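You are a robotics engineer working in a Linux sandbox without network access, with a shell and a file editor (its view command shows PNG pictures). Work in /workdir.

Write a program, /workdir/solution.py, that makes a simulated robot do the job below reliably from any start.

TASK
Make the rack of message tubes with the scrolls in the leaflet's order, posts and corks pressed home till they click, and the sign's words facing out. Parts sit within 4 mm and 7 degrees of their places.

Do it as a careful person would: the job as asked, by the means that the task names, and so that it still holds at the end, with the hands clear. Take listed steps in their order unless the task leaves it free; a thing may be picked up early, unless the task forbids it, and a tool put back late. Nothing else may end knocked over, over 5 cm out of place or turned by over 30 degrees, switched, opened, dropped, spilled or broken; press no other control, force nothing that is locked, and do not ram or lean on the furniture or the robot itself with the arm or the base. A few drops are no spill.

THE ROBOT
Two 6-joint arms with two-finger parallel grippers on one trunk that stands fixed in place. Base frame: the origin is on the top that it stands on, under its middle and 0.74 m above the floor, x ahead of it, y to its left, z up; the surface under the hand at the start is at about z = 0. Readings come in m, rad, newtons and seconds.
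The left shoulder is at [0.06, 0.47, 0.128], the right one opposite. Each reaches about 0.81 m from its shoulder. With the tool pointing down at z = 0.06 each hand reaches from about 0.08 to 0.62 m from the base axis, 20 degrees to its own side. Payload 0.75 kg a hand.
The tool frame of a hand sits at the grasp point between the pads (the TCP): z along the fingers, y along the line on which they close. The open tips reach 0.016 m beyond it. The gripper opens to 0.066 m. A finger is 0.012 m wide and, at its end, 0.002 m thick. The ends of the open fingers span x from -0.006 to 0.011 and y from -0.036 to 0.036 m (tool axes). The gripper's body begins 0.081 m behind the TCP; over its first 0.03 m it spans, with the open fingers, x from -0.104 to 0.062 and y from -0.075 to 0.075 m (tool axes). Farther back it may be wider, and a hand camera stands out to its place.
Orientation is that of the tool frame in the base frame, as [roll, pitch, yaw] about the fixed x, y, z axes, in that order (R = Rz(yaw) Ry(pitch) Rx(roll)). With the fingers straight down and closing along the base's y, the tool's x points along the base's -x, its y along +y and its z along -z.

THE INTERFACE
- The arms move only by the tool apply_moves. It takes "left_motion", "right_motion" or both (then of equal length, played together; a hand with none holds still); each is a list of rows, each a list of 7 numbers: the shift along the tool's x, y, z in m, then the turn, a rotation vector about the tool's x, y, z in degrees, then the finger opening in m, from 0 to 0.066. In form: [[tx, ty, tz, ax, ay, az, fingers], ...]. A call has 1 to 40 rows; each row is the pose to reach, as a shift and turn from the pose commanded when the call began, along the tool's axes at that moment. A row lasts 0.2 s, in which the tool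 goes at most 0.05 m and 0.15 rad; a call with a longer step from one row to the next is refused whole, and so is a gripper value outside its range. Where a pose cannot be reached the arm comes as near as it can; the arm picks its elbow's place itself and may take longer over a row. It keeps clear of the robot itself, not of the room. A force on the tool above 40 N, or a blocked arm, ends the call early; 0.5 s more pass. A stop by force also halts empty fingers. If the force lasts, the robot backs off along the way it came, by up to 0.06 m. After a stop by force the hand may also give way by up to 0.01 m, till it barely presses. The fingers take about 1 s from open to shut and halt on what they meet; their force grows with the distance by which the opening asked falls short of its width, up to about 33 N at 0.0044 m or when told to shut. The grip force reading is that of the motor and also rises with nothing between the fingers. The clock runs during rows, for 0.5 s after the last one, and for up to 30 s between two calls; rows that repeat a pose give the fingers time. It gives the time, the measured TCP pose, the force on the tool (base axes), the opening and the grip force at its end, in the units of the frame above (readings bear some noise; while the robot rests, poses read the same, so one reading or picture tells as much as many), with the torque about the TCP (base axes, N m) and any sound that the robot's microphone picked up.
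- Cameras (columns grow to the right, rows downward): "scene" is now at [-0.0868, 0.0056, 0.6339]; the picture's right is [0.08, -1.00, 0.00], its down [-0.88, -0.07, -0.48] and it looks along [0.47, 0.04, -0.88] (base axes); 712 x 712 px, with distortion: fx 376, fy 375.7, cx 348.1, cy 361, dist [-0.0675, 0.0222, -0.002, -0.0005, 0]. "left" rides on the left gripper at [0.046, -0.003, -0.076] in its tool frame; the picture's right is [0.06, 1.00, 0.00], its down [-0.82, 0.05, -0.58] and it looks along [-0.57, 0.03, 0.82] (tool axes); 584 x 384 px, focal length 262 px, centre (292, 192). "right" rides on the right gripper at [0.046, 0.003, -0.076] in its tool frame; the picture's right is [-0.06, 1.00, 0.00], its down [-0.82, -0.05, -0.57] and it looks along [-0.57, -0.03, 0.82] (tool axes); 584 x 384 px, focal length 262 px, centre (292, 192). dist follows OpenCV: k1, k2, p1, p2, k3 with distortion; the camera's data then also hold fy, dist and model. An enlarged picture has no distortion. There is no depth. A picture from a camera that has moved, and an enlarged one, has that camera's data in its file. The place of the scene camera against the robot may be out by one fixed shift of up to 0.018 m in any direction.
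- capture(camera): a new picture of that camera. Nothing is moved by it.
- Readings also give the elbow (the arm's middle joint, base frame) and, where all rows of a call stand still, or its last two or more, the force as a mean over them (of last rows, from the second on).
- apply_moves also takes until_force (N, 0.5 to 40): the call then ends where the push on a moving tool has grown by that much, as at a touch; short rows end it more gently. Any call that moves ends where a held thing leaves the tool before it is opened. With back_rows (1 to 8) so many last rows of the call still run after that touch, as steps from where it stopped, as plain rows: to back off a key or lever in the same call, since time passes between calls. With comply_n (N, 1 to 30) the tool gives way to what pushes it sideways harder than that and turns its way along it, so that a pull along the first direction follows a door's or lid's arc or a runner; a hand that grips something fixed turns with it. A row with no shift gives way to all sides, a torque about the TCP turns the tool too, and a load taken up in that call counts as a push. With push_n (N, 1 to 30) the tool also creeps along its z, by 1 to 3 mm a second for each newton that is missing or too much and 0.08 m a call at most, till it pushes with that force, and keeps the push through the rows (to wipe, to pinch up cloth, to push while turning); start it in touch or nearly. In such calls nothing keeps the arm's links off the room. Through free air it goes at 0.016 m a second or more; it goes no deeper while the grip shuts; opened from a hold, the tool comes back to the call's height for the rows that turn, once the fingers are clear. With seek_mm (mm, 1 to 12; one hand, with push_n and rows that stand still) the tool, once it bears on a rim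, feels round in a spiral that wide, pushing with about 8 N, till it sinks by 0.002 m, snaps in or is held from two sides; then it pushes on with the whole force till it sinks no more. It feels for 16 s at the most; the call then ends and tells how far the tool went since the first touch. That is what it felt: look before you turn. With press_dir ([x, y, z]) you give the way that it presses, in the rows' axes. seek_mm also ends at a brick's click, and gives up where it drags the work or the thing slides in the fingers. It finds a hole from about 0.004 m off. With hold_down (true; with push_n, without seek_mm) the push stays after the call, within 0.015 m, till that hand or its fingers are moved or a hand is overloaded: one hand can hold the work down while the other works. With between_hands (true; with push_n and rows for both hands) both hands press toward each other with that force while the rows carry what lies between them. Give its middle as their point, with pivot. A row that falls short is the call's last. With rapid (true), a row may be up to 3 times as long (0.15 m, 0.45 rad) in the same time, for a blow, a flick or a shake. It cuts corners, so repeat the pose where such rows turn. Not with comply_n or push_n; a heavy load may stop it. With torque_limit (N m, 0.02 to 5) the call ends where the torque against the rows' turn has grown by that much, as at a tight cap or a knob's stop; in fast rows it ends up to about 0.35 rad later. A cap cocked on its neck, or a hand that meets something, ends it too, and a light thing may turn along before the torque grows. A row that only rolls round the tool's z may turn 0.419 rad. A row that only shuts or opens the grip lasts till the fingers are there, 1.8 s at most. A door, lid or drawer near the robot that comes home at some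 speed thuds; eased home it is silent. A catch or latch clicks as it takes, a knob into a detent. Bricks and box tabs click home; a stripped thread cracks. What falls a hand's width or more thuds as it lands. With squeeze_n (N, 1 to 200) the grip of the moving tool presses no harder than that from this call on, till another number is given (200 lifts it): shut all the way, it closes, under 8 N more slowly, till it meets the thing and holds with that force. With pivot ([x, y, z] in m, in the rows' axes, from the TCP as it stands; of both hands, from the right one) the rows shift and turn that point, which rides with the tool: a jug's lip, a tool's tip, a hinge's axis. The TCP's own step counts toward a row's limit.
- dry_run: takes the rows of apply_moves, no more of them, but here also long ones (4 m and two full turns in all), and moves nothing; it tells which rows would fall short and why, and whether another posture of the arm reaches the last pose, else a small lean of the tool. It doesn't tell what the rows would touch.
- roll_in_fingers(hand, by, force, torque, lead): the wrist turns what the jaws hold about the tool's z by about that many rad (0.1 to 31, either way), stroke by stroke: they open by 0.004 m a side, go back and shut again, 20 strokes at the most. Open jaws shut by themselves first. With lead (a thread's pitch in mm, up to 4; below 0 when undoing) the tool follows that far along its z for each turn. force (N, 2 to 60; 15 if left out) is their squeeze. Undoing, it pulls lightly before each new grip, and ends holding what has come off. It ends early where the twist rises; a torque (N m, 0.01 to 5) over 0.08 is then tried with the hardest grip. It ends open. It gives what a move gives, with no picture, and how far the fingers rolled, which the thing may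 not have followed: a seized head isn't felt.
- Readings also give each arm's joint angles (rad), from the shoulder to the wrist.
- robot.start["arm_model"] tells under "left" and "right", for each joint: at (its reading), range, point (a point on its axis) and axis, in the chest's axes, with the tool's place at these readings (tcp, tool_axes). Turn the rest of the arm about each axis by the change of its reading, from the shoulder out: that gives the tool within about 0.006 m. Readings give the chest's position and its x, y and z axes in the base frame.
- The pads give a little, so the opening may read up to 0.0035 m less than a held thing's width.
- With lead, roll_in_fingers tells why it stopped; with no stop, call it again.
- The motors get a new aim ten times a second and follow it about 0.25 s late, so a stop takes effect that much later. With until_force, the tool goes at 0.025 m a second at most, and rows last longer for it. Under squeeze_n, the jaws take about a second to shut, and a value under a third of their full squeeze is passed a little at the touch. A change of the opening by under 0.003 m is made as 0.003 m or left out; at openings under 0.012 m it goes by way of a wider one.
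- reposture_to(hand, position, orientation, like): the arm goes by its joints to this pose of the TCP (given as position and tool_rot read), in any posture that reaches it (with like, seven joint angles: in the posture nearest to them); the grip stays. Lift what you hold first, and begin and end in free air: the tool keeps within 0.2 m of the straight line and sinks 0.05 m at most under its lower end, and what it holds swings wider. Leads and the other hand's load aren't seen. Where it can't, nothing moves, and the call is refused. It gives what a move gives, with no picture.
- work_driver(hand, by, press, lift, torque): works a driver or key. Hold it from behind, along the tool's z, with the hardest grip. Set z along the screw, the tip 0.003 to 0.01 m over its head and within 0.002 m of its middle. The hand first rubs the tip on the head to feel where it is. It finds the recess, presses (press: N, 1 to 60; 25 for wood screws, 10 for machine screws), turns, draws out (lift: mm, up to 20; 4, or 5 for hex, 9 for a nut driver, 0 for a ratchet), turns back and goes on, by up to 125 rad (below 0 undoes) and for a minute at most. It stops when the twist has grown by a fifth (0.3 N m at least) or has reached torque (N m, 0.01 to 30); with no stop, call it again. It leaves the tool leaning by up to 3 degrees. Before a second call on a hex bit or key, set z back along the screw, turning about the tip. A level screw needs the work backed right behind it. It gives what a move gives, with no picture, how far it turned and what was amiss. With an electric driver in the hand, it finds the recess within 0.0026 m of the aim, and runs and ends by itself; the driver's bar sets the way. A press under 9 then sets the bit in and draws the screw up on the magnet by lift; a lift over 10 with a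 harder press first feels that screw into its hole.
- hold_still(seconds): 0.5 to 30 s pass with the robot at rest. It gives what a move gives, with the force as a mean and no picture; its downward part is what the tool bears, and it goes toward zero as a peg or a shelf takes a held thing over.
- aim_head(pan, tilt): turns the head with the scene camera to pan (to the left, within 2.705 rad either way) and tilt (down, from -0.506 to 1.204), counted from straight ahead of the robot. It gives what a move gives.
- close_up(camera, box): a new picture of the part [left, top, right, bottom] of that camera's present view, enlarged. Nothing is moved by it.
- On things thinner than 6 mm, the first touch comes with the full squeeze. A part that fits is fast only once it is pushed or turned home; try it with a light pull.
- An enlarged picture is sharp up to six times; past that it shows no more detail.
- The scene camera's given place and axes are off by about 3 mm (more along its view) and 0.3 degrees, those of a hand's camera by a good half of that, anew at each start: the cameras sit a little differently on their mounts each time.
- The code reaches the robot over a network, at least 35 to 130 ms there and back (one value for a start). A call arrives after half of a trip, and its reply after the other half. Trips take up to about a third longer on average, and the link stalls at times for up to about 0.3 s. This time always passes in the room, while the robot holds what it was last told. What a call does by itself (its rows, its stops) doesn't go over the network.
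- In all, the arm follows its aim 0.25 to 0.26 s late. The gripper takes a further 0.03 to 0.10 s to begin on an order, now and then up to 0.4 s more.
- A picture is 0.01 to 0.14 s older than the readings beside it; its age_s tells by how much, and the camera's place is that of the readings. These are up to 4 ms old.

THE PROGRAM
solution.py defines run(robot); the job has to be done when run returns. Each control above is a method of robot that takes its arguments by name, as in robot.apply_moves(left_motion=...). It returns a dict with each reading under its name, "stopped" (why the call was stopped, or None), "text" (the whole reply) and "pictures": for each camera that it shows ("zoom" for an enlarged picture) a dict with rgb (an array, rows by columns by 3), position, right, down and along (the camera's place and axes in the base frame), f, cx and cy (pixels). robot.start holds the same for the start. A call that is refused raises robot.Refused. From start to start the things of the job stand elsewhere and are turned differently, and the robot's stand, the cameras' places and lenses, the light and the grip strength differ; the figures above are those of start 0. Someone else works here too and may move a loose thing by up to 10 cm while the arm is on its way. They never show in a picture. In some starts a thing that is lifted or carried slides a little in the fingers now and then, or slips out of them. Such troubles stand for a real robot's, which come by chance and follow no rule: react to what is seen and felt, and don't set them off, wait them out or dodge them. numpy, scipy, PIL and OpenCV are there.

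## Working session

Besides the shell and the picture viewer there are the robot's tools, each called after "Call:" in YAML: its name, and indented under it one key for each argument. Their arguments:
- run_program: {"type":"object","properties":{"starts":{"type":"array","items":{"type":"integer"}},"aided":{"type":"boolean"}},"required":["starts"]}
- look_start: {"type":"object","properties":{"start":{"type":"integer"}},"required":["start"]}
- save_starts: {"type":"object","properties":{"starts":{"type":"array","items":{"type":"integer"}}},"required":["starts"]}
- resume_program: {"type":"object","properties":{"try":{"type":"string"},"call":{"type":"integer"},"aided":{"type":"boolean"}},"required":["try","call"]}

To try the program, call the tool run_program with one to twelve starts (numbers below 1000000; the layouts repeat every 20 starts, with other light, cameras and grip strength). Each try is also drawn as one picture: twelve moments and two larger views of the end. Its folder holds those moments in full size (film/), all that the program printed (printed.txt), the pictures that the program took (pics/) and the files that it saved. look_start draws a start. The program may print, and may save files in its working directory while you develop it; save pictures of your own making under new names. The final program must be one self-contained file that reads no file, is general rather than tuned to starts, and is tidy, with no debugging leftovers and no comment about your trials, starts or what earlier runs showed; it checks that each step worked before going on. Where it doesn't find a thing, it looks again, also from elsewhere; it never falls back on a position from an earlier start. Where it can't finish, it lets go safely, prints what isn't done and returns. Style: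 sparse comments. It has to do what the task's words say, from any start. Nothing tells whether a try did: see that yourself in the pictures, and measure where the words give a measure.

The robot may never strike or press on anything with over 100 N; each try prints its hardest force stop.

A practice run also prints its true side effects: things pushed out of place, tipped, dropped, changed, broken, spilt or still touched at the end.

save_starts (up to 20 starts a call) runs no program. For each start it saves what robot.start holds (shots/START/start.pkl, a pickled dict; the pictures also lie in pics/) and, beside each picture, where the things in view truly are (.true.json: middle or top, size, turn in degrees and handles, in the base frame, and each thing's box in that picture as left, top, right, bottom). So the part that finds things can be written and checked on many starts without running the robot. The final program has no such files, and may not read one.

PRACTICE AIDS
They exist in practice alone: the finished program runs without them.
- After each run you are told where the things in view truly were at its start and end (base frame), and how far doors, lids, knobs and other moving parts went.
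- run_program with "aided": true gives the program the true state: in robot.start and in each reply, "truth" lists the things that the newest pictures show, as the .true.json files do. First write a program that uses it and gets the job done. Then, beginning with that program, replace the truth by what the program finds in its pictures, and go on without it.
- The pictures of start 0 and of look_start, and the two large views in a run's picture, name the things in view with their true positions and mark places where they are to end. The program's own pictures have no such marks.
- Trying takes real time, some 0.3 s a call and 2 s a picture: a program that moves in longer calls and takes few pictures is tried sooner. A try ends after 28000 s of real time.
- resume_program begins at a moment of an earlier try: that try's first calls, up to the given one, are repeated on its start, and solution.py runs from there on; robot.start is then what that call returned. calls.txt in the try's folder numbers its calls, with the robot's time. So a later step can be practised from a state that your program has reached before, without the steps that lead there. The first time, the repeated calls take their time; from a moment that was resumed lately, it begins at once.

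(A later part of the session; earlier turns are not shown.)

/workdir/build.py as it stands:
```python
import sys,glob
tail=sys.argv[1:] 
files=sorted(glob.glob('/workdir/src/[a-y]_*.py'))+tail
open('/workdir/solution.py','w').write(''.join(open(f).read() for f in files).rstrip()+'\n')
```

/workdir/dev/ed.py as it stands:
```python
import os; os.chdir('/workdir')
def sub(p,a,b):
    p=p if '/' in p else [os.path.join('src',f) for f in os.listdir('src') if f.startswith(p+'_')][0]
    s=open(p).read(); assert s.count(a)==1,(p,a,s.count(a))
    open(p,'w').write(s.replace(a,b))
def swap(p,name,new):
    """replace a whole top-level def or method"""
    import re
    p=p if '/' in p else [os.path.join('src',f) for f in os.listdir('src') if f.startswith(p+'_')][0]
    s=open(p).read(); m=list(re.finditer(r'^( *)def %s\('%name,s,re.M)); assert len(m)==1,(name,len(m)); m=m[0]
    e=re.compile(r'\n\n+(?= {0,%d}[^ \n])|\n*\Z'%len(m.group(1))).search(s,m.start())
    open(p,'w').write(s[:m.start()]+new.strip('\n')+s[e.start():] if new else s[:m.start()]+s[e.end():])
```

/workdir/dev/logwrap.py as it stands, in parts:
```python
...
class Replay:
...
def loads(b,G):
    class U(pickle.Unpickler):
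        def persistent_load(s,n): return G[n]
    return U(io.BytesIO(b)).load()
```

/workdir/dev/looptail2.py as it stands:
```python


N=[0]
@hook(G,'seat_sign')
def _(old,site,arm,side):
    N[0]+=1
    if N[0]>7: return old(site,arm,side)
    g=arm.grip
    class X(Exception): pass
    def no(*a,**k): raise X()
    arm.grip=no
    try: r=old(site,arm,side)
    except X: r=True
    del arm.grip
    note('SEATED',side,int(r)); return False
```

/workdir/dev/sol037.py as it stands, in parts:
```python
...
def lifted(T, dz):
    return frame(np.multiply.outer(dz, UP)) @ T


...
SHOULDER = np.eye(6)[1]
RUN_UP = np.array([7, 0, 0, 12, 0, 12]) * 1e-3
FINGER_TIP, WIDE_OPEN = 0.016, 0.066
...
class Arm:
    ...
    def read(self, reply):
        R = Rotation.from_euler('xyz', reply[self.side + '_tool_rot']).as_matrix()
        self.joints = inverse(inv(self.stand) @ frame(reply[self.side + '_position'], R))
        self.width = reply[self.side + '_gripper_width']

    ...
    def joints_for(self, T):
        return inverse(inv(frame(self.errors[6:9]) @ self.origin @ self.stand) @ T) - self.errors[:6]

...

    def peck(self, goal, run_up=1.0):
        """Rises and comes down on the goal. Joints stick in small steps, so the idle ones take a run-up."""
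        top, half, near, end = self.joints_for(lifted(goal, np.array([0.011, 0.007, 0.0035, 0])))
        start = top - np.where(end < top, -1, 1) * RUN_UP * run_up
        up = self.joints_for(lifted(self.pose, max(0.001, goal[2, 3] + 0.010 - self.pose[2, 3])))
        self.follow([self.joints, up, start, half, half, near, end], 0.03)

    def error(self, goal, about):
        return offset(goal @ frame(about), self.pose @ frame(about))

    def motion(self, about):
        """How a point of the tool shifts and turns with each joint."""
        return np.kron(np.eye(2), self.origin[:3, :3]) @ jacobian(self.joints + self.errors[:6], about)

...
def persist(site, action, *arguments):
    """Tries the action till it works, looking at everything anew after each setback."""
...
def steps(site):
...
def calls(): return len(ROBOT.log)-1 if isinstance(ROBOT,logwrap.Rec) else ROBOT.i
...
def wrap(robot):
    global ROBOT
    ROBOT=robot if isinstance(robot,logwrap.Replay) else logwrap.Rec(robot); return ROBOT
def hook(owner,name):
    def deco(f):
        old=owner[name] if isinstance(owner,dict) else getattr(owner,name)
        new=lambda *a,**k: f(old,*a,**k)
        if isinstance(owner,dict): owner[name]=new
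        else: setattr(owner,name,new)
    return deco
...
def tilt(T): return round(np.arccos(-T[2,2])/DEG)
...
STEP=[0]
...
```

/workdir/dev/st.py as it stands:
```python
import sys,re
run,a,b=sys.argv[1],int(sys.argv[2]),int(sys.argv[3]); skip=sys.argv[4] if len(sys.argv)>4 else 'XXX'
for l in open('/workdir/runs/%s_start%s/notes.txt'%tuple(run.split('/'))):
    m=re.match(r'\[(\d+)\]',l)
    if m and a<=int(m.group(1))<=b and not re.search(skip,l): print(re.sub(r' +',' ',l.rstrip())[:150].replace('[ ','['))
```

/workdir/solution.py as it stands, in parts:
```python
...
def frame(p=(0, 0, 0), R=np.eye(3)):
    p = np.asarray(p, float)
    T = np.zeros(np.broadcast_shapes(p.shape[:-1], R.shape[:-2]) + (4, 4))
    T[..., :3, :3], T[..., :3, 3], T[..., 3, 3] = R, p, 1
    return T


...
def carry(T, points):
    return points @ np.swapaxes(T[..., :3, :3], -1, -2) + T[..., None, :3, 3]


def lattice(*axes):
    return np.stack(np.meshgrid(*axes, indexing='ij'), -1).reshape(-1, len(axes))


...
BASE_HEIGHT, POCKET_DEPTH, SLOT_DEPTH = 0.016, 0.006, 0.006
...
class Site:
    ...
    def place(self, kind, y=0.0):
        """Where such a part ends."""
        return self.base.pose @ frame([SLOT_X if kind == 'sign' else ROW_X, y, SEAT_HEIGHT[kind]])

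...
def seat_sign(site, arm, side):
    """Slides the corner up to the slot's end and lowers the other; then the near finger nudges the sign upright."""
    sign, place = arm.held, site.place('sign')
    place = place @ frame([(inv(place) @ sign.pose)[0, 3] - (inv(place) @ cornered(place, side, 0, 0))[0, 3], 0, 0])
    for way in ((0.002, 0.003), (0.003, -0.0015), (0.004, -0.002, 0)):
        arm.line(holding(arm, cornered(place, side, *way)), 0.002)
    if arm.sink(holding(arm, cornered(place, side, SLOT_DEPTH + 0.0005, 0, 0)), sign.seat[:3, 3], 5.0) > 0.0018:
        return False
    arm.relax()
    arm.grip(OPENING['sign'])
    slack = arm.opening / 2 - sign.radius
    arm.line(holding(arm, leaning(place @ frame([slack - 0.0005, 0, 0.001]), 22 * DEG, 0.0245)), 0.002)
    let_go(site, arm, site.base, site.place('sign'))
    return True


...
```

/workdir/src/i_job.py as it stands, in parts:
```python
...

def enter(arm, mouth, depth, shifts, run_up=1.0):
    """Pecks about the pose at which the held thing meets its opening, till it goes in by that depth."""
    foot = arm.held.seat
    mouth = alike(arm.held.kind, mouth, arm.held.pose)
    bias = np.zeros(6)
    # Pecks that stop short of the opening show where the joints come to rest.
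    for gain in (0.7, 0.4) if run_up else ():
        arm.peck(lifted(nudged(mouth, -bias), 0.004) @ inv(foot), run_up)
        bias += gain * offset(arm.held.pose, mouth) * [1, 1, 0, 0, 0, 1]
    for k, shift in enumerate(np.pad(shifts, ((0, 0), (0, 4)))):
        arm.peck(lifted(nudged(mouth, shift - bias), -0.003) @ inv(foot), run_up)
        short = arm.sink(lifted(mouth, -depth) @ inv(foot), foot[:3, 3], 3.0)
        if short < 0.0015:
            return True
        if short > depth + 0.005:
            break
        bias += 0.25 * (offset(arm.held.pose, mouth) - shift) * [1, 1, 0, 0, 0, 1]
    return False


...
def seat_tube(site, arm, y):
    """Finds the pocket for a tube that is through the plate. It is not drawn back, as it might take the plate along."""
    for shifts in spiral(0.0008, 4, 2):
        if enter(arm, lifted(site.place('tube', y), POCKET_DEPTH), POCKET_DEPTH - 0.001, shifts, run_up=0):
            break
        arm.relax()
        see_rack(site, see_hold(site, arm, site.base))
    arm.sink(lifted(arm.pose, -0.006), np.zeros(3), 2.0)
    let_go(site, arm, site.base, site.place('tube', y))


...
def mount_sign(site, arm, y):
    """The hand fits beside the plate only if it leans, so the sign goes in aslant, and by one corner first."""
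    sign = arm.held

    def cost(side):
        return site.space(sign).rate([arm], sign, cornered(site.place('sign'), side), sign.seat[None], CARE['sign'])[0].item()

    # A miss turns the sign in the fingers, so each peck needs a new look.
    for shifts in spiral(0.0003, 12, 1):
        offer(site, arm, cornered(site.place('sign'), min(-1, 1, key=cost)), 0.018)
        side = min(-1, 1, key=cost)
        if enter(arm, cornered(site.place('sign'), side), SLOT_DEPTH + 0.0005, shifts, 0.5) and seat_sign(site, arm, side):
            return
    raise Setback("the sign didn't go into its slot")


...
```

```bash
cd /workdir; sed -i 's#^runs#/workdir/runs#' dev/resume.txt; cat dev/resume.txt
```

```text
/workdir/runs/035_start71/state20_630.pkl
/workdir/runs/037_start61/state20_640.pkl
/workdir/runs/037_start65/state20_795.pkl
/workdir/runs/038_start67/state20_630.pkl
/workdir/runs/038_start81/state20_596.pkl
```

Call:
resume_program:
  try: "038_start67"
  call: 630
  aided: true

```text
start 67: the program ran to its end; ended at 1412 s after 399 calls; force stops 0; side effects: none; picture: runs/040_start67/film.png
truly, at the start (base frame, m): rack top plate middle [0.27, 0.015, 0.021], turned -90.0 degrees; message tube middle [0.339, 0.27, 0.053], turned -133.0 degrees; pink message scroll middle [0.437, -0.292, 0.046], turned -90.0 degrees; message tube middle [0.52, 0.361, 0.053], turned -81.0 degrees; yellow message scroll middle [0.437, -0.151, 0.046], turned -90.0 degrees; message tube middle [0.316, 0.362, 0.053], turned -112.0 degrees; green message scroll middle [0.437, -0.339, 0.046], turned -90.0 degrees; message tube middle [0.437, 0.225, 0.056], turned -90.0 degrees; blue message scroll middle [0.437, -0.198, 0.046], turned -90.0 degrees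; message tube middle [0.502, -0.125, 0.053], turned -70.0 degrees; purple message scroll middle [0.437, -0.245, 0.046], turned -90.0 degrees; rack sign middle [0.27, -0.225, 0.025], turned -90.0 degrees; rack post middle [0.25, 0.367, 0.019], turned -153.0 degrees; rack post middle [0.2, 0.294, 0.017], turned 146.0 degrees; cork stopper middle [0.476, 0.279, 0.021], turned 155.0 degrees; cork stopper middle [0.567, 0.274, 0.011], turned 63.0 degrees
truly, at the end (base frame, m): rack top plate middle [0.385, 0.009, 0.069], turned -89.0 degrees; message tube middle [0.384, 0.009, 0.063], turned -153.0 degrees; pink message scroll middle [0.381, 0.089, 0.057], turned 61.0 degrees; message tube middle [0.384, -0.031, 0.063], turned -131.0 degrees; yellow message scroll middle [0.383, 0.049, 0.057], turned -58.0 degrees; message tube middle [0.382, 0.09, 0.063], turned -142.0 degrees; green message scroll middle [0.383, 0.01, 0.057], turned -47.0 degrees; message tube middle [0.383, 0.049, 0.063], turned -109.0 degrees; blue message scroll middle [0.384, -0.034, 0.057], turned -44.0 degrees; message tube middle [0.385, -0.072, 0.063], turned -59.0 degrees; purple message scroll middle [0.385, -0.073, 0.057], turned -79.0 degrees; rack sign middle [0.35, 0.008, 0.035], turned -89.0 degrees; rack post middle [0.386, -0.102, 0.051], turned 88.0 degrees; rack post middle [0.382, 0.118, 0.051], turned -85.0 degrees; cork stopper middle [0.383, 0.049, 0.107], turned 95.0 degrees; cork stopper middle [0.385, -0.072, 0.107], turned 122.0 degrees
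setback: no room for the right hand with the sign
setback: stopped in row 9 (right hand): the held thing left the tool; the commanded pose is now the measured one
setback: the sign didn't go into its slot
```

```bash
cd /workdir; python3 dev/st.py 040/67 0 900 'r5 |grip' | cut -c1-90 | sed 's/ snap//' | head -120
```

```text
[0] STEP 20 sign 0
[0] PLAN sign cost 5.97 right from [-95.1 -239.9 25. ] up 1.0 pitch 0 goal cpu 0.0
[3] fit sign r7 [0.3 -0.7 -0.1 0.1 -0.7 -4.5] 0.907
[6] sink 1 [-0.9 -0.1 -0. -5.9 3.8 -1.9] push 1.9
[12] fit sign r4 [-0.6 0.9 -0.7 -7.5 -3.2 -15.3] 0.716
[12] fit sign r12 [0.1 -0. -0.2 -9.1 -3. -6.1] 0.734
[12] ENTER sign right tilt 10
[13] peck [0.8 -0.7 -0.3 0.1 -0.8 -8. ] push -0.4
[14] peck [0.9 -0.3 0.6 -0.7 -3. -2.7] push 0.2
[15] peck [1.5 -0.2 1.9 5.3 -2.6 -7. ] push 2.0
[16] sink 1 [0.5 0.6 4.6 5.3 -3.6 -1.6] push 4.8
[16] ENTERED 0
[20] fit sign r4 [-0. -0.1 -0. -11.3 -2.2 -2.2] 0.691
[20] fit sign r12 [0. -0. 0.2 -14.3 -1.5 -3.3] 0.687
[20] ENTER sign right tilt 10
[21] peck [2.5 -0.1 0.5 -0. -2.7 -6.3] push -1.7
[22] peck [-0.5 0.3 0.8 0.2 -4.7 -1. ] push 1.3
[23] peck [2.3 0.1 1.3 3.9 -2.4 -9.8] push -0.1
[26] sink 3 [0.6 0.4 0.4 -3. -2.9 -3.7] push 3.0
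[26] ENTERED 1
[34] sink 5 [0.2 -0.4 2.1 -6.3 -0.8 0.7] push 5.3
[34] SEATED -1 0
[38] fit sign r4 [-0.5 -0.7 -1.4 -18.6 7. 12.7] 0.525
[38] fit sign r12 [-0. -0.4 0.4 -51.7 1. -7.1] 0.759
[38] ENTER sign right tilt 10
[39] peck [0.7 -2.6 -5.4 -9.1 5. -3.8] push -3.3
[40] peck [-0.5 0.3 0.9 0.2 0.8 -4. ] push 0.2
[41] peck [1.7 0.2 1.4 6.4 -2.9 -5.7] push 1.4
[42] sink 1 [1.6 0.8 4.6 6.4 -2.9 -2.5] push 4.5
[42] ENTERED 0
[46] fit sign r4 [-0.1 -0.3 0.2 -4.9 1.6 -1.4] 0.688
[46] fit sign r12 [-0.2 -0.2 1.3 -39.5 -1. -6.2] 0.724
[46] ENTER sign right tilt 13
[47] peck [0.9 0.6 0.1 2.5 -0.5 -3.6] push -0.7
[48] peck [1.7 0.1 0.7 0.7 -2.7 -1.4] push -0.6
[49] peck [0. -0.4 -0.8 -0.5 -0.8 -2. ] push 0.2
[52] sink 3 [-0.4 -0.9 -0. -2.5 -0.9 -1. ] push 3.1
[52] ENTERED 1
[58] sink 3 [-0.5 -0.8 0.4 -3.6 -0.3 -1.6] push 2.4
[59] SEATED -1 1
[63] fit sign r4 [0.6 0.3 -0.2 -5.9 -6.9 -9.8] 0.782
[63] fit sign r12 [-0. -0. 0.3 -6.7 -4.3 -1.9] 0.752
[63] ENTER sign right tilt 14
[64] peck [1.6 0.1 0.7 1.4 -4.1 -9.1] push -0.1
[65] peck [0.4 1. 0.6 2.4 -2.3 -5.2] push -0.5
[66] peck [1.7 0. 1. 0.2 -0.5 -6.7] push -1.0
[68] sink 2 [-0.1 -1.1 2. 0.2 -0.5 -1.9] push 3.7
[68] ENTERED 0
[72] fit sign r4 [0. 0.2 0.1 -5.8 3. -5.8] 0.717
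[72] fit sign r12 [-0. 0. 0.2 -8.4 2.1 -2.3] 0.715
[72] ENTER sign right tilt 14
[73] peck [-0.4 0.6 0.5 -1.4 -1.7 0.1] push -0.8
[74] peck [1.5 -0.4 1.9 0.6 -1.6 -4.8] push -3.4
[75] peck [0.8 1. 1. 4.8 -3.4 -0.3] push 0.5
[76] sink 1 [0.3 -0.2 0.2 -2.5 0.2 1.6] push 0.3
[76] ENTERED 1
[82] sink 3 [1.7 3.7 5.7 9.1 -5.6 0.8] push 8.6
[82] SEATED 1 0
[86] fit sign r4 [-0.6 -0.1 0.1 7.5 2.4 8. ] 0.626
[86] fit sign r12 [-0. 0.2 0.3 24. -0.2 4.8] 0.67
[86] ENTER sign right tilt 9
[87] peck [1.5 -1.5 -2.9 -4.5 -0.1 -5.7] push -2.0
[88] peck [-0.7 1.8 1.9 2.9 -4.5 -1.3] push 0.4
[89] peck [1.5 0.3 1.3 4.6 -1.6 -1.2] push 0.7
[90] sink 1 [0.9 0.9 4.2 6.6 -1.5 2.6] push 4.5
[90] ENTERED 0
[94] fit sign r4 [0.6 -0.3 -0.4 -11.5 -4.8 -8.7] 0.693
[94] fit sign r12 [0. -0.1 0.1 -34.4 -2.4 -6.4] 0.776
[94] ENTER sign right tilt 13
[95] peck [-0.1 0.6 0. -0.7 0.8 -0.7] push -1.5
[96] peck [1.8 -0.9 2.5 0.4 -1.1 -7.2] push -0.8
[97] peck [0.4 0.6 1.6 2.5 -2.1 -1.4] push 0.7
[98] sink 1 [-0.4 -0.6 0.5 -2.6 -1.3 -2.3] push 0.5
[98] ENTERED 1
[103] sink 2 [0.7 3.2 5.4 8. -5.7 3.6] push 5.4
[103] SEATED 1 0
[107] fit sign r4 [-0.6 -0.5 0.4 -6.7 5.1 7.5] 0.638
[107] fit sign r12 [-0.3 0.1 1.9 -11.1 1.9 -1.7] 0.719
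[107] ENTER sign right tilt 9
[108] peck [1.1 -1.5 0.7 -1.7 1.7 -1.3] push 0.6
[109] peck [-0.4 1.7 1.1 3.4 0.1 0.7] push -0.8
[110] peck [0.9 -0.8 3.3 2.4 0. -5.9] push 2.4
[111] sink 1 [2.1 0. 4.2 4.4 -0.9 -3.9] push 4.3
[111] ENTERED 0
[115] fit sign r4 [-0.1 0.6 0.8 7.2 2.5 0.9] 0.59
[115] fit sign r12 [0.1 0.1 -0.8 61.7 -2.9 11. ] 0.698
[115] ENTER sign right tilt 10
[116] peck [0.6 -1. -6.8 -7. 2. -2.6] push -4.8
[117] peck [0.8 1. 1.9 5.5 -3. 1.7] push 1.2
[118] peck [0.7 0.5 1.4 6.4 -2. -0.1] push 1.8
[119] sink 1 [-0.8 0.2 3.1 1.2 -0.4 -1.3] push 3.4
[119] ENTERED 0
[119] SETBACK no room for the right hand with the sign
[119] RECOVER
[157] SURVEY
[157] PLAN none sign
[158] SETBACK stopped in row 9 (right hand): the held thing left the tool; the commanded p
[158] RECOVER
[187] fit sign r20 [-5.3 -10.5 0.1 -0.2 1.4 -8.9] 0.381
[187] SURVEY
[187] PLAN sign cost 6.07 right from [-57.4 -77.9 24.9] up 1.0 pitch 0 goal cpu 0.0
[190] fit sign r7 [-0. -0.4 -0.1 -0.1 0.5 -0.5] 0.878
[193] sink 1 [0.1 -0.9 -0.6 -1. 1. -1. ] push 0.3thud
[199] fit sign r4 [0.8 1. 0.1 -11.8 -2.9 -5.5] 0.726
[199] fit sign r12 [0. 0. 0.2 -8.2 -2.9 -2.4] 0.726
[199] ENTER sign right tilt 11
[200] peck [1.8 -0.7 -1. 2.4 -3.7 -1.3] push 0.4
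[201] peck [-0.9 0.9 0. 2.2 -0.6 0.2] push 0.4
[202] peck [1.4 -0.8 -0.1 4.2 -0.6 -3.8] push 1.6
[205] sink 3 [1.5 -1.5 1. -1.8 -1. -3.3] push 3.4thud
[205] ENTERED 1
[214] sink 6 [-0.1 -0.9 0.6 -4.9 -0.8 -1.1] push 1.4thud
[215] SEATED -1 1
[219] fit sign r4 [0. -0.5 0.3 5.7 -3.8 -1.8] 0.704
[219] fit sign r12 [0.1 -0. 0.1 2.7 -6. -1. ] 0.712
[219] ENTER sign right tilt 10
[220] peck [1.9 -0.5 0.1 3.9 -2.6 -6. ] push 1.0
[221] peck [-1.3 -0.7 -1.8 -3.1 -2. -2.1] push 0.4
[222] peck [2. -0.3 -0.5 -1.1 -1.1 -1.4] push -1.8
[224] sink 2 [1.6 -0.4 0.6 -3. -3.1 -1.3] push 0.8thud
```

```bash
cd /workdir; export OMP_NUM_THREADS=1 OPENBLAS_NUM_THREADS=1; cat > dev/pk.py <<'E'
import sys,pickle,glob
exec(open('/workdir/'+sys.argv[1]).read())
picture=lambda *a,**k:0
d=glob.glob('/workdir/runs/%s_start%s'%tuple(sys.argv[2].split('/')))[0]
f=glob.glob(d+'/state%02d*'%int(sys.argv[3]))[0]
site=SITE=logwrap.loads(open(f,'rb').read(),G); k0=int(f[:-4].split('_')[-1])
R=logwrap.Replay(d,int(sys.argv[4])); R.i=k0; site.robot.robot=wrap(R); STEP[0]=int(os.path.basename(f)[5:7])
@hook(Arm,'peck')
def _(old,s,goal,run_up=1.0):
    top,end=s.joints_for(lifted(goal,np.array([0.011,0]))); q0=s.joints
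    old(s,goal,run_up); ab=s.held.seat[:3,3] if s.held else np.zeros(3)
    print(calls(),s.side[0],s.held and s.held.kind,np.where(end<top,-1,1),'from',(q0-end)*1e3,'err',(s.joints-end)*1e3,'aim-q',(s.aim-s.joints)*1e3,'xyz',-s.error(goal,ab)[:3]*1e3)
try:
    for step in list(steps(site))[STEP[0]:]: persist(site,*step)
except logwrap.Done as e: print(e)
s=site.arms[1]; print(s.motion(s.held.seat[:3,3] if s.held else np.zeros(3))[:3]*1e3)
E
python3 dev/pk.py dev/sol037.py 038/67 20 726
```

```text
643 r sign [ 1  1  1 -1 -1  1] from [  1.1  -0.9 -46.5  -0.4  52.3   0.9] err [-0.6  3.  -5.5 -2.1  6.2  7.2] aim-q [  0.2  -9.8   7.5  -1.4 -11.9  -1.6] xyz [ 0.7 -0.6 -0. ]
644 r sign [ 1  1  1 -1 -1  1] from [-1.4  3.  -5.6 -2.9  6.7 12.2] err [-2.4  2.2 -1.7  0.1  0.3 -1.9] aim-q [ 3.7 -9.   3.8 -3.6 -6.   7.5] xyz [ 1.2 -0.5 -0.7]
645 r sign [ 1  1  1 -1 -1  1] from [ -3.1  -3.1 -15.9   1.3  19.5  -6.7] err [ 1.3 -1.3 -1.2 -2.   2.3  4.7] aim-q [ 1.5 -4.5  3.3 -1.6 -7.9  0.9] xyz [-0.3  0.1  1.1]
647 r sign [ 1  1  1 -1 -1  1] from [ 1.2 -1.1  5.9 -1.9 -5.3  2.7] err [-1.9 -1.6 -5.2 -0.2  0.2  2.8] aim-q [ 1.4 -4.2  7.3 -3.3 -5.9  2.8] xyz [1.8 0.9 2.7]
650 r sign [ 1  1  1 -1 -1  1] from [  1.6   5.5 -12.8  -2.    1.9   2.1] err [-2.3  1.6 -6.1 -1.2  3.6 -0.6] aim-q [ 1.9 -7.3  8.1 -2.4 -9.3  6.2] xyz [ 1.8 -0.1  1. ]
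653 r sign [ 1  1  1 -1 -1  1] from [-3.2 -0.6  0.  -2.9 -3.5 -0.1] err [-0.3  3.7 -9.5  0.4  2.9 -3.8] aim-q [ 3.3 -9.5 11.5 -4.  -8.5  9.4] xyz [0.9 1.5 0.9]
660 r sign [ 1  1  1 -1 -1  1] from [  16.5   49.2 -134.1  -43.2  167.8   28.1] err [-2.4  6.7  2.4 -4.5 -2.2  5.9] aim-q [  1.9 -12.2  -0.4   1.7  -3.9  -0.4] xyz [ 1.6 -1.9 -4.5]
661 r sign [ 1  1  1 -1 -1  1] from [-5.   4.6  6.1 -5.1 -3.6  8.5] err [ 0.1  0.5 -3.1 -0.1  2.7  0.9] aim-q [ 3.6 -6.1  5.1 -2.6 -8.8  4.6] xyz [0.1 0.2 0.6]
662 r sign [ 1  1  1 -1 -1  1] from [  2.3  -7.2 -13.5   0.2  20.8   0.3] err [-2.  -3.  -2.2 -3.1  1.   6. ] aim-q [ 1.5 -2.5  4.2  0.3 -7.1 -0.5] xyz [ 1.9 -0.3  2.5]
665 r sign [ 1  1  1 -1 -1  1] from [ -6.    6.9 -10.4  -0.3   3.6   1.3] err [ 0.   1.7 -3.4 -3.9  0.6  6. ] aim-q [ 3.7 -7.2  5.5  1.2 -6.7 -0.5] xyz [1.1 0.3 0.2]
668 r sign [ 1  1  1 -1 -1  1] from [ 5.2  5.4 -6.5 -5.5  2.5 11.6] err [-3.8  1.2 -3.3 -1.1  0.1 -0.6] aim-q [ 3.3 -6.7  5.3 -1.7 -6.2  6.1] xyz [ 2.5 -0.5  0.5]
671 r sign [ 1  1  1 -1 -1  1] from [-5.1 -1.9  7.3 -1.5 -6.5 -1.8] err [ 1.1  2.4 -7.1 -0.7  5.1  3.3] aim-q [  2.6  -7.9   9.2  -2.  -11.1   2.2] xyz [-0.   0.9  0.8]
683 r sign [ 1  1  1 -1 -1  1] from [  0.6  -2.3 -40.5  -5.6  46.6  12. ] err [-0.7 -2.5  0.5 -5.3  0.5  8.7] aim-q [ 0.3 -2.9  1.6  2.7 -6.6 -3.6] xyz [ 1.3 -0.8  1.3]
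684 r sign [ 1  1  1 -1 -1  1] from [-2.2 -2.4  0.2 -6.3  0.8 13.2] err [-0.2  0.5 -4.1 -0.3  1.6  3. ] aim-q [ 2.3 -6.   6.1 -2.2 -7.6  2. ] xyz [0.6 0.6 1. ]
685 r sign [ 1  1  1 -1 -1  1] from [  1.2  -9.1 -11.1   0.   18.3   2.6] err [-2.  -0.1 -7.9 -1.5  4.8  0.9] aim-q [  1.5  -5.4   9.9  -1.  -10.9   4.2] xyz [1.9 0.4 2.6]
688 r sign [ 1  1  1 -1 -1  1] from [ -3.1  11.3 -14.2   0.8  -3.7  -5.6] err [ 0.1  1.4 -3.2 -0.7  0.   4.6] aim-q [ 2.7 -6.8  5.3 -1.8 -6.1  1. ] xyz [0.5 0.7 0.3]
691 r sign [ 1  1  1 -1 -1  1] from [ 4.1  1.8  1.6 -1.4 -5.2  6.9] err [-3.3  0.8  1.4  0.7 -5.9  3. ] aim-q [ 2.8 -6.3  0.6 -3.2 -0.2  2.1] xyz [ 1.9 -0.1 -0.6]
694 r sign [ 1  1  1 -1 -1  1] from [-6.6 -4.8 13.3  1.9 -9.5 -0.2] err [ 0.1  0.4 -3.2  3.   4.5 -2.1] aim-q [  3.6  -5.9   5.2  -5.6 -10.6   7.2] xyz [-0.6  0.2  0.6]
702 r sign [ 1  1  1  1 -1 -1] from [  17.5   35.9 -119.5  -60.   152.4   49.3] err [-1.6  2.4  6.7  2.7 -6.7 -5.2] aim-q [ 1.1 -7.7 -4.7 -0.2  0.3 -0.4] xyz [-0.1 -0.9 -3.3]
703 r sign [ 1  1  1  1 -1 -1] from [-2.3  0.4 10.2  3.6 -8.2 -8.1] err [-1.1  3.4 -6.5  1.3  4.4 -5.7] aim-q [  3.3  -8.6   8.5  -0.  -10.8   2.5] xyz [0.7 0.4 0.1]
704 r sign [ 1  1  1  1 -1 -1] from [ -1.4  -7.5 -11.9   1.6  20.8  -7. ] err [-3.  -4.7 -2.4  5.3  2.3 -7.3] aim-q [ 4.3 -0.6  4.4 -4.  -8.7  4. ] xyz [0.9 0.3 3.4]
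706 r sign [ 1  1  1  1 -1 -1] from [ -3.3   8.9 -19.8   4.    4.1  -6.4] err [ -0.1   4.2 -11.4   4.4   8.1  -6.6] aim-q [  3.2  -9.4  13.4  -3.1 -14.6   3.4] xyz [0.  1.6 1.1]
709 r sign [ 1  1  1  1 -1 -1] from [ 5.7  1.7  1.7 -1.6 -8.9  0.4] err [-1.5  0.7 -3.3  1.6  3.  -0.3] aim-q [ 1.1 -5.9  5.4 -0.3 -9.4 -3. ] xyz [ 0.6 -0.   0.6]
712 r sign [ 1  1  1  1 -1 -1] from [-5.8  0.1  1.9  1.8 -3.6 -4.2] err [ 4.2  3.2 -9.5 -3.5  5.9  1.9] aim-q [ -0.5  -8.5  11.5   4.8 -12.3  -5.1] xyz [-0.8  2.   1.1]
720 r sign [ 1  1  1 -1 -1  1] from [   9.8   57.3 -156.9  -30.3  183.1   12.7] err [-2.6  5.6 -5.2  1.8  1.9 -1.5] aim-q [  2.1 -11.1   7.2  -4.6  -7.9   7.1] xyz [ 1.2 -0.  -1.5]
721 r sign [ 1  1  1 -1 -1  1] from [-3.9  7.2 -8.   1.9  3.1 -1.8] err [ 0.3  2.4 -3.5 -0.6 -1.   2. ] aim-q [ 3.4 -7.8  5.6 -2.2 -5.   3.6] xyz [ 0.5  1.  -0.1]
722 r sign [ 1  1  1 -1 -1  1] from [  1.5   2.4 -27.6  -0.2  23.1   1.7] err [-2.4  2.3 -8.3 -0.3  1.6  1.8] aim-q [ 1.9 -7.7 10.4 -2.5 -7.6  3.8] xyz [2.2 1.  1.5]
725 r sign [ 1  1  1 -1 -1  1] from [ -1.4  -5.   15.3  -6.8 -10.6   6.4] err [ 0.   1.4 -5.9 -1.   3.7 -1.4] aim-q [ 1.3 -6.9  7.9 -1.8 -9.7  7. ] xyz [0.6 0.6 1. ]
(726, 'apply_moves')
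[[-481.8  -49.6 -154.6 -186.6 -110.8   -3.7]
 [ 292.5  -86.4 -269.3  103.  -206.7    1.4]
 [   0.  -563.5 -341.9  -13.4  -51.5   -0.4]]
```

```bash
cd /workdir; python3 - <<'E'
exec(open('/workdir/dev/ed.py').read())
sub('e','RUN_UP = np.array([7, 0, 0, 12, 0, 12]) * 1e-3','RUN_UP = np.array([8, 0, 0, 12, 0, 12]) * 1e-3')
sub('e','def peck(self, goal, run_up=1.0):','def peck(self, goal, run_up=True):')
sub('e','np.where(end < top, -1, 1) * RUN_UP * run_up','np.sign(end - top + 1e-6 * self.sign) * RUN_UP * run_up')
sub('i','def enter(arm, mouth, depth, shifts, run_up=1.0):','def enter(arm, mouth, depth, shifts, run_up=True):')
sub('i','run_up=0)','run_up=False)')
sub('i','SLOT_DEPTH + 0.0005, shifts, 0.5)','SLOT_DEPTH + 0.0005, shifts)')
E
python3 build.py dev/devtail.py dev/looptail2.py
```

```text
(no output)
```

Call:
resume_program:
  try: "038_start67"
  call: 630
  aided: true

```text
start 67: the program ran to its end; ended at 1387 s after 384 calls; force stops 0; side effects: none; picture: runs/041_start67/film.png
truly, at the start (base frame, m): rack top plate middle [0.27, 0.015, 0.021], turned -90.0 degrees; message tube middle [0.339, 0.27, 0.053], turned -133.0 degrees; pink message scroll middle [0.437, -0.292, 0.046], turned -90.0 degrees; message tube middle [0.52, 0.361, 0.053], turned -81.0 degrees; yellow message scroll middle [0.437, -0.151, 0.046], turned -90.0 degrees; message tube middle [0.316, 0.362, 0.053], turned -112.0 degrees; green message scroll middle [0.437, -0.339, 0.046], turned -90.0 degrees; message tube middle [0.437, 0.225, 0.056], turned -90.0 degrees; blue message scroll middle [0.437, -0.198, 0.046], turned -90.0 degrees; message tube middle [0.502, -0.125, 0.053], turned -70.0 degrees; purple message scroll middle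 [0.437, -0.245, 0.046], turned -90.0 degrees; rack sign middle [0.27, -0.225, 0.025], turned -90.0 degrees; rack post middle [0.25, 0.367, 0.019], turned -153.0 degrees; rack post middle [0.2, 0.294, 0.017], turned 146.0 degrees; cork stopper middle [0.476, 0.279, 0.021], turned 155.0 degrees; cork stopper middle [0.567, 0.274, 0.011], turned 63.0 degrees
truly, at the end (base frame, m): rack top plate middle [0.389, 0.015, 0.069], turned -90.0 degrees; message tube middle [0.389, 0.015, 0.063], turned -154.0 degrees; pink message scroll middle [0.388, 0.095, 0.057], turned 61.0 degrees; message tube middle [0.389, -0.025, 0.063], turned -132.0 degrees; yellow message scroll middle [0.389, 0.055, 0.057], turned -59.0 degrees; message tube middle [0.389, 0.096, 0.063], turned -143.0 degrees; green message scroll middle [0.388, 0.016, 0.057], turned -48.0 degrees; message tube middle [0.389, 0.055, 0.063], turned -110.0 degrees; blue message scroll middle [0.389, -0.028, 0.057], turned -45.0 degrees; message tube middle [0.389, -0.066, 0.063], turned -59.0 degrees; purple message scroll middle [0.389, -0.067, 0.057], turned -80.0 degrees; rack sign middle [0.356, 0.015, 0.035], turned -90.0 degrees; rack post middle [0.39, -0.096, 0.051], turned 87.0 degrees; rack post middle [0.389, 0.124, 0.051], turned -86.0 degrees; cork stopper middle [0.389, 0.055, 0.107], turned 94.0 degrees; cork stopper middle [0.389, -0.066, 0.107], turned 121.0 degrees
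setback: the sign didn't go into its slot
setback: no room for the right hand with the sign
setback: the fingers missed the sign
```

```bash
cd /workdir; python3 dev/st.py 041/67 0 900 'r5 |grip|r4 |ENTERED' | cut -c1-80 | sed 's/ snap//' | head -90
```

```text
[0] STEP 20 sign 0
[0] PLAN sign cost 5.97 right from [-95.1 -239.9 25. ] up 1.0 pitch 0 goal cpu 0
[3] fit sign r7 [0.3 -0.8 -0.1 0.3 -0.5 -3.7] 0.906
[6] sink 1 [-0.6 0.1 0.5 -4.1 2.5 0.3] push 2.1
[12] fit sign r12 [0.1 -0. -0.7 -20.3 -0. -3.5] 0.612
[12] ENTER sign right tilt 10
[13] peck [0.7 -0.9 0.1 -0.2 -0.1 -7.9] push 0.5
[14] peck [2.2 -0.7 0.1 -2. -2.3 -6.6] push -1.4
[15] peck [1.1 0.2 2.7 3. -2. -7.3] push 0.9
[17] sink 2 [-0.4 -0.3 1.5 -2.2 -0.3 -1.3] push 3.6
[21] fit sign r12 [0.1 0. -0.3 3.8 -0.7 -0.1] 0.619
[21] ENTER sign right tilt 10
[22] peck [0.5 -0.5 -0.1 1.5 -0.6 -2.9] push 1.0
[23] peck [2. -0.1 0.1 -0.3 -3.7 -5.1] push -1.4
[24] peck [2.3 0.6 1.8 6.7 -5.3 -5.9] push 1.1
[25] sink 1 [1. 1.8 4.3 8.8 -7.2 -2.8] push 3.8
[29] fit sign r12 [0.1 -0.2 -0.2 -62. 5.3 -9.7] 0.707
[29] ENTER sign right tilt 10
[30] peck [2. -1.6 -4.9 -4.5 0.7 -3.4] push -3.2
[31] peck [2.5 -1.5 0.5 0.6 -1.8 -9. ] push 0.7
[32] peck [1.4 -0.6 0.1 3.7 -3.6 -7.4] push 1.6
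[33] sink 1 [-0.4 -1.1 0.2 -3.4 -1.2 -0.9] push 1.7
[45] sink 9 [0.4 -0.3 0.5 -4.5 -2.6 -0.6] push 3.7
[46] SEATED -1 1
[50] fit sign r12 [0. -0. 0.1 -6.9 -3.6 -3.6] 0.8
[50] ENTER sign right tilt 13
[51] peck [1.3 -2.1 -2.5 -7.4 2.4 -8.7] push -2.2
[52] peck [3.1 0.1 0.7 2. -1. -8.3] push -1.9
[53] peck [1.9 -0.4 0.6 2. -2.1 -6.8] push 0.2
[56] sink 3 [0.6 0.5 1.2 0. -2.3 1.1] push 3.6
[62] sink 3 [-0.3 -0.1 0.6 -4.2 -2.4 -5.2] push 0.3
[63] SEATED -1 1
[67] fit sign r12 [0.1 0. -0.2 0.4 -2.5 -1.7] 0.774
[67] ENTER sign right tilt 13
[68] peck [1.8 0. 0.2 4.7 0.5 -3.4] push -0.1
[69] peck [1.7 -1. -0.3 -2.4 0.1 -7.7] push -1.1
[70] peck [3. 0.3 2.3 5.1 -5.4 -4.1] push 0.6
[72] sink 2 [0.9 -0. 0.4 -2.3 -1.9 -8. ] push 2.1
[76] sink 1 [-0.5 -0.6 0.6 -4.5 -0.4 -5.3] push -1.6
[77] SEATED -1 1
[81] fit sign r12 [-0. -0. 0.2 -7.9 -1.1 -1.7] 0.793
[81] ENTER sign right tilt 13
[82] peck [2.1 0.2 1. 1.8 -1.9 -4.6] push -0.9
[83] peck [1.8 -0. 0.2 1.8 -1.9 -5.9] push -0.6
[84] peck [2.2 -0.1 1.5 6.8 -1.6 -5.4] push 1.4
[85] sink 1 [1.4 0. 4. 6.8 -1.7 -0.1] push 3.3
[89] fit sign r12 [-0. -0.1 0.4 -24.5 0.9 -4. ] 0.724
[89] ENTER sign right tilt 13
[90] peck [1.6 -0.3 0.8 1. -0.2 -5.4] push -0.3
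[91] peck [2.2 -1.4 0.1 1.2 -2.2 -9.6] push 0.9
[92] peck [1.6 0.2 0.8 6. 0. -2.9] push 0.6
[93] sink 1 [0.5 0.2 -0.2 -2.2 1.5 -5.4] push -0.1
[98] sink 2 [-0. -0.2 0.6 -5.3 0.6 -3. ] push -2.1
[99] SEATED -1 1
[103] fit sign r12 [-0. -0. 0.2 -10.4 -0.6 -1.9] 0.769
[103] ENTER sign right tilt 14
[104] peck [1.3 -0.1 -0.2 -3.1 -3. -3.3] push -1.9
[105] peck [2.8 -0.8 -0.5 -2. -3. -3.6] push -5.7
[106] peck [2.1 -1.3 -1. -2.2 -1. -4.6] push -2.4
[109] sink 3 [0.5 -1. -0.3 -2.1 -3. -1.9] push -0.1
[114] sink 2 [2.4 2.5 5.3 8.4 -4.7 2.3] push 5.6
[114] SEATED 1 0
[118] fit sign r12 [-0. 0.4 0.1 47.6 0.4 8.8] 0.691
[118] ENTER sign right tilt 9
[119] peck [0.9 -0.7 -3.5 -5.6 3.7 -6.5] push -4.1
[120] peck [3.3 -1.7 -0.7 -3.1 -3.1 -10. ] push -1.2
[121] peck [1.7 -0.1 0.8 5.9 -2.6 -5.6] push 1.4
[122] sink 1 [0.7 1.2 2.9 4.9 -2.7 2.1] push 3.6
[126] fit sign r12 [-0.1 -0.5 1. -67.6 -2.4 -11.7] 0.723
[126] ENTER sign right tilt 13
[127] peck [1.6 1.3 0.4 5.3 -2.7 -2.6] push -1.1
[128] peck [3.3 -0.4 -0.9 1.4 -3.9 -8.4] push -3.9
[129] peck [2.3 -0.2 1.9 1.3 -2.9 -8.3] push -0.4
[130] sink 1 [-0.1 -1.7 -0. -5.8 -1.3 -6.8] push -0.5
[135] sink 2 [2.5 3.8 6.1 13.8 -5.1 -0.2] push 7.8
[135] SEATED 1 0
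[139] fit sign r12 [-0.1 -0. 0.6 -13.1 1.9 -1.5] 0.687
[139] ENTER sign right tilt 9
[140] peck [1.7 -0.8 -0.2 2.3 -0.8 -7.3] push 0.4
[141] peck [1.9 -0.3 1.9 2.4 -2.8 -6.5] push -1.3
[142] peck [2. -1.1 0.9 2.4 -2.8 -9.5] push 1.4
[143] sink 1 [0.9 -2.4 2.7 -0.7 -1. -5.7] push 3.8
[147] fit sign r12 [-0.5 -0.1 3. 0.3 1.9 0.1] 0.542
[147] fit sign r12 [-0.5 3.4 3.4 52.9 4. 9.8] 0.475
[147] fit sign r12 [0.7 -2.3 -3.2 -221.1 5.6 -40. ] 0.459
[147] fit sign r12 [-1.4 -3.8 6.6 -66.8 0.5 -11.5] 0.416
[147] fit sign r12 [-0.2 0.7 3.8 12.2 7.9 0.8] 0.423
[147] ENTER sign right tilt 10
[148] peck [3.1 -0.3 2.2 0.4 -2.2 -6. ] push -3.1
[149] peck [1.7 -1.2 -1.6 -2.6 -1.4 -6.3] push -2.6
```

```bash
cd /workdir; export OMP_NUM_THREADS=1 OPENBLAS_NUM_THREADS=1; cp solution.py dev/sol041.py; cat > dev/sg.py <<'E'
import sys,pickle,glob
exec(open('/workdir/'+sys.argv[1]).read())
picture=lambda *a,**k:0
d=glob.glob('/workdir/runs/%s_start%s'%tuple(sys.argv[2].split('/')))[0]
site=SITE=logwrap.loads(open(glob.glob(sys.argv[3])[0],'rb').read(),G)
R=logwrap.Replay(d,int(sys.argv[4])); R.i=int(sys.argv[5]); site.robot.robot=wrap(R); STEP[0]=20
ON=[0]
@hook(G,'seat_sign')
def _(old,site,arm,side):
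    ON[0]=1; show(arm,'in%d'%side); r=old(site,arm,side); ON[0]=0; print(); return r
def show(arm,tag):
    if not arm.held: return
    T=inv(SITE.place('sign')@frame([0,0,SLOT_DEPTH]))@arm.held.pose
    print(calls(),tag,carry(T,lattice([0],[-.04,.04],[0])).ravel()*1e3-[0,-40,0,0,40,0],'%.0f'%arm.push,end=' | ')
@hook(Arm,'line')
def _(old,s,*a):
    old(s,*a)
    if ON[0]: show(s,'')
try: persist(site,install,'sign',0.0)
except logwrap.Done as e: print(e)
E
python3 dev/sg.py dev/sol041.py 041/67 'runs/038_start67/state20*' 140 0
```

```text
33 in-1 [-0.4  2.9 -6.1 -1.4  2.7  0.5] 2 | 34  [-0.3  3.5 -2.4 -1.9  3.2  4.2] -21 | 35  [ 0.2 -0.9 -4.8 -0.5 -1.2  2.2] -21 | 36  [-0.4 -1.1 -2.5 -0.1 -1.1 -2.1] 1 | 
56 in-1 [ 0.7  4.5 -5.3 -0.5  4.2  1.5] 4 | 57  [-0.   3.9 -4.1 -1.2  3.7  2.4] -22 | 58  [ 0.5 -0.2 -4.7 -0.7 -0.5  1.7] -23 | 59  [ 0.4 -0.5 -2.3  0.7 -0.5 -2.2] -1 | 
72 in-1 [ 0.6  4.  -6.   0.2  3.7  0.7] 2 | 73  [ 0.3  2.9 -3.  -1.1  2.6  3.3] -22 | 74  [ 0.4  0.1 -5.3 -0.4 -0.2  1.2] -24 | 75  [ 0.6 -0.3 -2.2  0.9 -0.3 -2.1] -1 | 
93 in-1 [ 0.3  4.2 -6.6 -0.3  4.   0.1] -0 | 94  [ 0.   2.4 -3.9 -1.4  2.1  2.5] -21 | 95  [ 0.  -0.3 -4.7 -1.2 -0.6  2.3] -21 | 96  [ 0.5 -0.4 -2.5  0.5 -0.4 -2.5] -1 | 
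109 in1 [-0.6 -4.7  0.2  0.6 -5.  -6.9] -0 | 110  [-0.6 -1.2  6.   0.5 -1.5 -0.4] -1 | 111  [ 0.8  2.1  5.9  1.9  1.8 -1. ] -2 | 112  [ 2.9  2.3 -0.8  2.6  2.3 -0.5] -17 | 
130 in1 [-1.4 -5.4  0.6  0.2 -5.7 -6.8] -0 | 131  [-0.3 -0.9 10.   0.9 -1.2  3.5] -6 | 132  [ 0.9  3.2  5.9  2.1  2.9 -0.2] 1 | 133  [ 2.2  3.3 -0.2  2.3  3.3  0.1] -19 | 
(140, 'apply_moves')
```

```bash
cd /workdir; python3 - <<'E'
exec(open('/workdir/dev/ed.py').read())
sub('i','((0.002, 0.003), (0.003, -0.0015), (0.004, -0.002, 0))','((0.0045, -0.0015), (0.005, -0.002, 0))')
E
python3 build.py dev/devtail.py dev/looptail2.py; cp solution.py dev/sol042.py
```

```text
(no output)
```

Call:
resume_program:
  try: "038_start67"
  call: 630
  aided: true

```text
start 67: the program ran to its end; ended at 1213 s after 267 calls; force stops 0; side effects: none; picture: runs/042_start67/film.png
truly, at the start (base frame, m): rack top plate middle [0.27, 0.015, 0.021], turned -90.0 degrees; message tube middle [0.339, 0.27, 0.053], turned -133.0 degrees; pink message scroll middle [0.437, -0.292, 0.046], turned -90.0 degrees; message tube middle [0.52, 0.361, 0.053], turned -81.0 degrees; yellow message scroll middle [0.437, -0.151, 0.046], turned -90.0 degrees; message tube middle [0.316, 0.362, 0.053], turned -112.0 degrees; green message scroll middle [0.437, -0.339, 0.046], turned -90.0 degrees; message tube middle [0.437, 0.225, 0.056], turned -90.0 degrees; blue message scroll middle [0.437, -0.198, 0.046], turned -90.0 degrees; message tube middle [0.502, -0.125, 0.053], turned -70.0 degrees; purple message scroll middle [0.437, -0.245, 0.046], turned -90.0 degrees; rack sign middle [0.27, -0.225, 0.025], turned -90.0 degrees; rack post middle [0.25, 0.367, 0.019], turned -153.0 degrees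; rack post middle [0.2, 0.294, 0.017], turned 146.0 degrees; cork stopper middle [0.476, 0.279, 0.021], turned 155.0 degrees; cork stopper middle [0.567, 0.274, 0.011], turned 63.0 degrees
truly, at the end (base frame, m): rack top plate middle [0.389, 0.014, 0.069], turned -89.0 degrees; message tube middle [0.388, 0.015, 0.063], turned -154.0 degrees; pink message scroll middle [0.386, 0.095, 0.057], turned 61.0 degrees; message tube middle [0.388, -0.026, 0.063], turned -131.0 degrees; yellow message scroll middle [0.387, 0.055, 0.057], turned -59.0 degrees; message tube middle [0.387, 0.096, 0.063], turned -143.0 degrees; green message scroll middle [0.387, 0.015, 0.057], turned -48.0 degrees; message tube middle [0.387, 0.054, 0.063], turned -109.0 degrees; blue message scroll middle [0.388, -0.028, 0.057], turned -45.0 degrees; message tube middle [0.388, -0.066, 0.063], turned -59.0 degrees; purple message scroll middle [0.389, -0.067, 0.057], turned -80.0 degrees; rack sign middle [0.354, 0.014, 0.035], turned -89.0 degrees; rack post middle [0.389, -0.096, 0.051], turned 88.0 degrees; rack post middle [0.387, 0.124, 0.051], turned -85.0 degrees; cork stopper middle [0.387, 0.054, 0.107], turned 95.0 degrees; cork stopper middle [0.389, -0.066, 0.107], turned 122.0 degrees
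setback: the sign didn't go into its slot
```

```bash
cd /workdir; export OMP_NUM_THREADS=1 OPENBLAS_NUM_THREADS=1; grep -E "ENTERED|SEATED|SETB|INSP" runs/042_start67/notes.txt | cut -c1-40 | tr '\n' ' '; echo; python3 dev/sg.py dev/sol042.py 042/67 'runs/038_start67/state20*' 220 0
```

```text
[17] ENTERED 0 [27] ENTERED 1 [33] SEATED -1 1 [41] ENTERED 0 [49] ENTERED 0 [57] ENTERED 0 [65] ENTERED 0 [73] ENTERED 1 [76] SEATED 1 1 [84] ENTERED 1 [94] SEATED 1 1 [102] ENTERED 0 [110] ENTERED 1 [124] SEATED -1 1 [132] ENTERED 0 [140] ENTERED 0 [140] SETBACK the sign didn't go into it [186] ENTERED 1 [196] SEATED -1 1 [204] ENTERED 0 [212] ENTERED 1 [218] SEATED -1 1 [226] ENTERED 1 [232] SEATED -1 1 [240] ENTERED 0 [249] ENTERED 1 [262] INSPECT sign 1 0.818 
27 in-1 [ 0.3  3.8 -6.  -0.3  3.5  0.8] 3 | 28  [ 0.3 -0.  -4.5 -1.1 -0.3  2.5] -20 | 29  [-0.2 -0.5 -2.4 -0.  -0.5 -1.7] 3 | 
73 in1 [-1.  -2.8  0.4  0.3 -3.1 -6.7] 0 | 74  [-0.5  0.9  3.2  0.6  0.6 -4. ] -0 | 75  [ 0.6  1.7 -5.7  1.   1.7 -6.2] -22 | 
84 in1 [-1.5 -5.3  1.1 -0.1 -5.7 -6. ] 1 | 85  [-1.5  1.2  3.9 -0.2  0.9 -3.4] -0 | 86  [ 0.1  1.9 -5.5  0.1  1.9 -5.8] -21 | 
110 in-1 [-0.5  2.6 -6.2 -1.5  2.3  0.5] 2 | 111  [-0.5 -0.2 -6.1 -1.5 -0.5  0.5] -23 | 112  [-1.  -0.6 -3.2 -1.  -0.6 -2.5] 2 | 
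setback: the sign didn't go into its slot
186 in-1 [-0.4  3.3 -6.  -1.7  3.   0.8] 3 | 187  [-0.4 -0.8 -5.8 -2.  -1.1  1.2] -19 | 188  [-0.7 -1.4 -3.6 -0.8 -1.4 -3.3] 1 | 
212 in-1 [ 0.   2.8 -6.4 -0.6  2.5  0.2] 2 | 213  [ 0.  -0.3 -5.6 -1.2 -0.6  1.4] -20 | 214  [-0.6 -1.1 -4.4 -0.5 -1.1 -3.9] 1 | 
(220, 'apply_moves')
```

```bash
cd /workdir; export OMP_NUM_THREADS=1 OPENBLAS_NUM_THREADS=1; cat > dev/sg2.py <<'E'
import sys,pickle,glob
exec(open('/workdir/'+sys.argv[1]).read())
picture=lambda *a,**k:0
d=glob.glob('/workdir/runs/%s_start%s'%tuple(sys.argv[2].split('/')))[0]
site=SITE=logwrap.loads(open(glob.glob(sys.argv[3])[0],'rb').read(),G)
R=logwrap.Replay(d,int(sys.argv[4])); R.i=int(sys.argv[5]); site.robot.robot=wrap(R); STEP[0]=20
def show(arm):
    T=inv(SITE.place('sign')@frame([0,0,SLOT_DEPTH]))@arm.held.pose
    P=carry(T,lattice([0],[-.04,.04],[0])); k=P[:,2].argmin()
    print('-+'[k],(P[k]*1e3-[0,80*k-40,0]),end=' ')
@hook(Arm,'peck')
def _(old,s,*a):
    old(s,*a); show(s)
@hook(G,'enter')
def _(old,arm,*a):
    print(calls(),tilt(arm.pose),end=' '); r=old(arm,*a); show(arm); print(r); return r
try: persist(site,install,'sign',0.0)
except logwrap.Done as e: print(e)
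E
python3 dev/sg2.py dev/sol042.py 042/67 'runs/038_start67/state20*' 260 0 | tr -s ' '
```

```text
12 10 - [1. 2.7 4.4] - [0.9 4.4 3.2] - [-0.2 4.5 -2.7] - [ 0. 3.6 -4.7] False
21 10 - [0.4 4.1 4.8] - [1.2 3.4 4.4] - [ 0.3 3.9 -1.8] - [ 0.3 3.8 -6. ] True
37 10 - [1.7 3.5 4.5] - [-0.1 3.5 3.5] - [ 0. 3.7 -2.9] - [-0.1 2.6 -4.2] False
45 11 - [0.2 4.3 3.5] - [1.4 3.8 3.5] - [ 1.3 4.1 -1.7] - [ 1.5 4.2 -3. ] False
53 11 - [1.7 2.9 2. ] - [-0.1 4. 4.3] - [ 0.5 4.2 -0.6] - [ 0.6 4.7 -1.2] False
61 14 - [1.3 4.7 4.3] - [-0.4 2.9 3.7] - [ 0.5 3.3 -1.2] - [ 0.9 3.7 -2.7] False
69 14 + [ 1.2 -4.9 4.4] + [ 1.5 -4.6 4. ] + [ 0.1 -2.7 -2.5] + [ 0.3 -3.1 -6.7] True
80 11 + [ 1.9 -4. 3.9] + [ 1.1 -4.4 4.8] + [-0.1 -4.3 -2.3] + [-0.1 -5.7 -6. ] True
98 11 + [ 1.5 -5.2 4.7] + [ 1.1 -3.5 4.4] + [ 1.7 -3. -0.3] + [ 2. -3.9 -1.8] False
106 11 - [1.3 3.6 3.3] - [-0.3 3.7 3.5] - [-0.2 3.9 -1.9] - [-0.5 2.6 -6.2] True
128 15 - [0.7 4.1 4.7] - [1.2 3.3 4.1] - [ 0.6 3.6 -0.5] - [ 0.4 4.1 -1.5] False
136 15 + [ 1.7 -4.1 4.6] + [-0.6 -5.9 -0.5] + [ 2.4 -3.2 -1.2] + [ 2.4 -3.2 -2.6] False
setback: the sign didn't go into its slot
182 10 - [0.7 2.9 2. ] - [1.2 3.1 4.2] - [-0.3 4.3 -3. ] - [-0.4 3.3 -6. ] True
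200 12 - [2.6 2.6 3.4] - [-0.8 3.9 3.4] - [-0.6 4.8 -1.9] - [-0.3 4. -4.5] False
208 13 - [0.1 2.8 3.1] - [0.2 3.7 3.9] - [ 0.8 3.9 -1.4] - [ 0. 2.8 -6.4] True
222 12 - [1.2 2.6 3.5] - [-0.3 4.1 4. ] - [ 0.1 4.9 -3.6] - [ 0. 4. -5.6] True
236 13 - [0.7 1.9 0.3] - [0.6 4.5 3.5] - [-0.2 3.3 -4.3] - [-0.3 3.1 -4.7] False
244 13 - [0.1 3.7 3.2] - [1.1 2.9 3.5] - [ 0.1 3.4 -3.2] - [-0.2 2.7 -6.5] True
(260, 'apply_moves')
```

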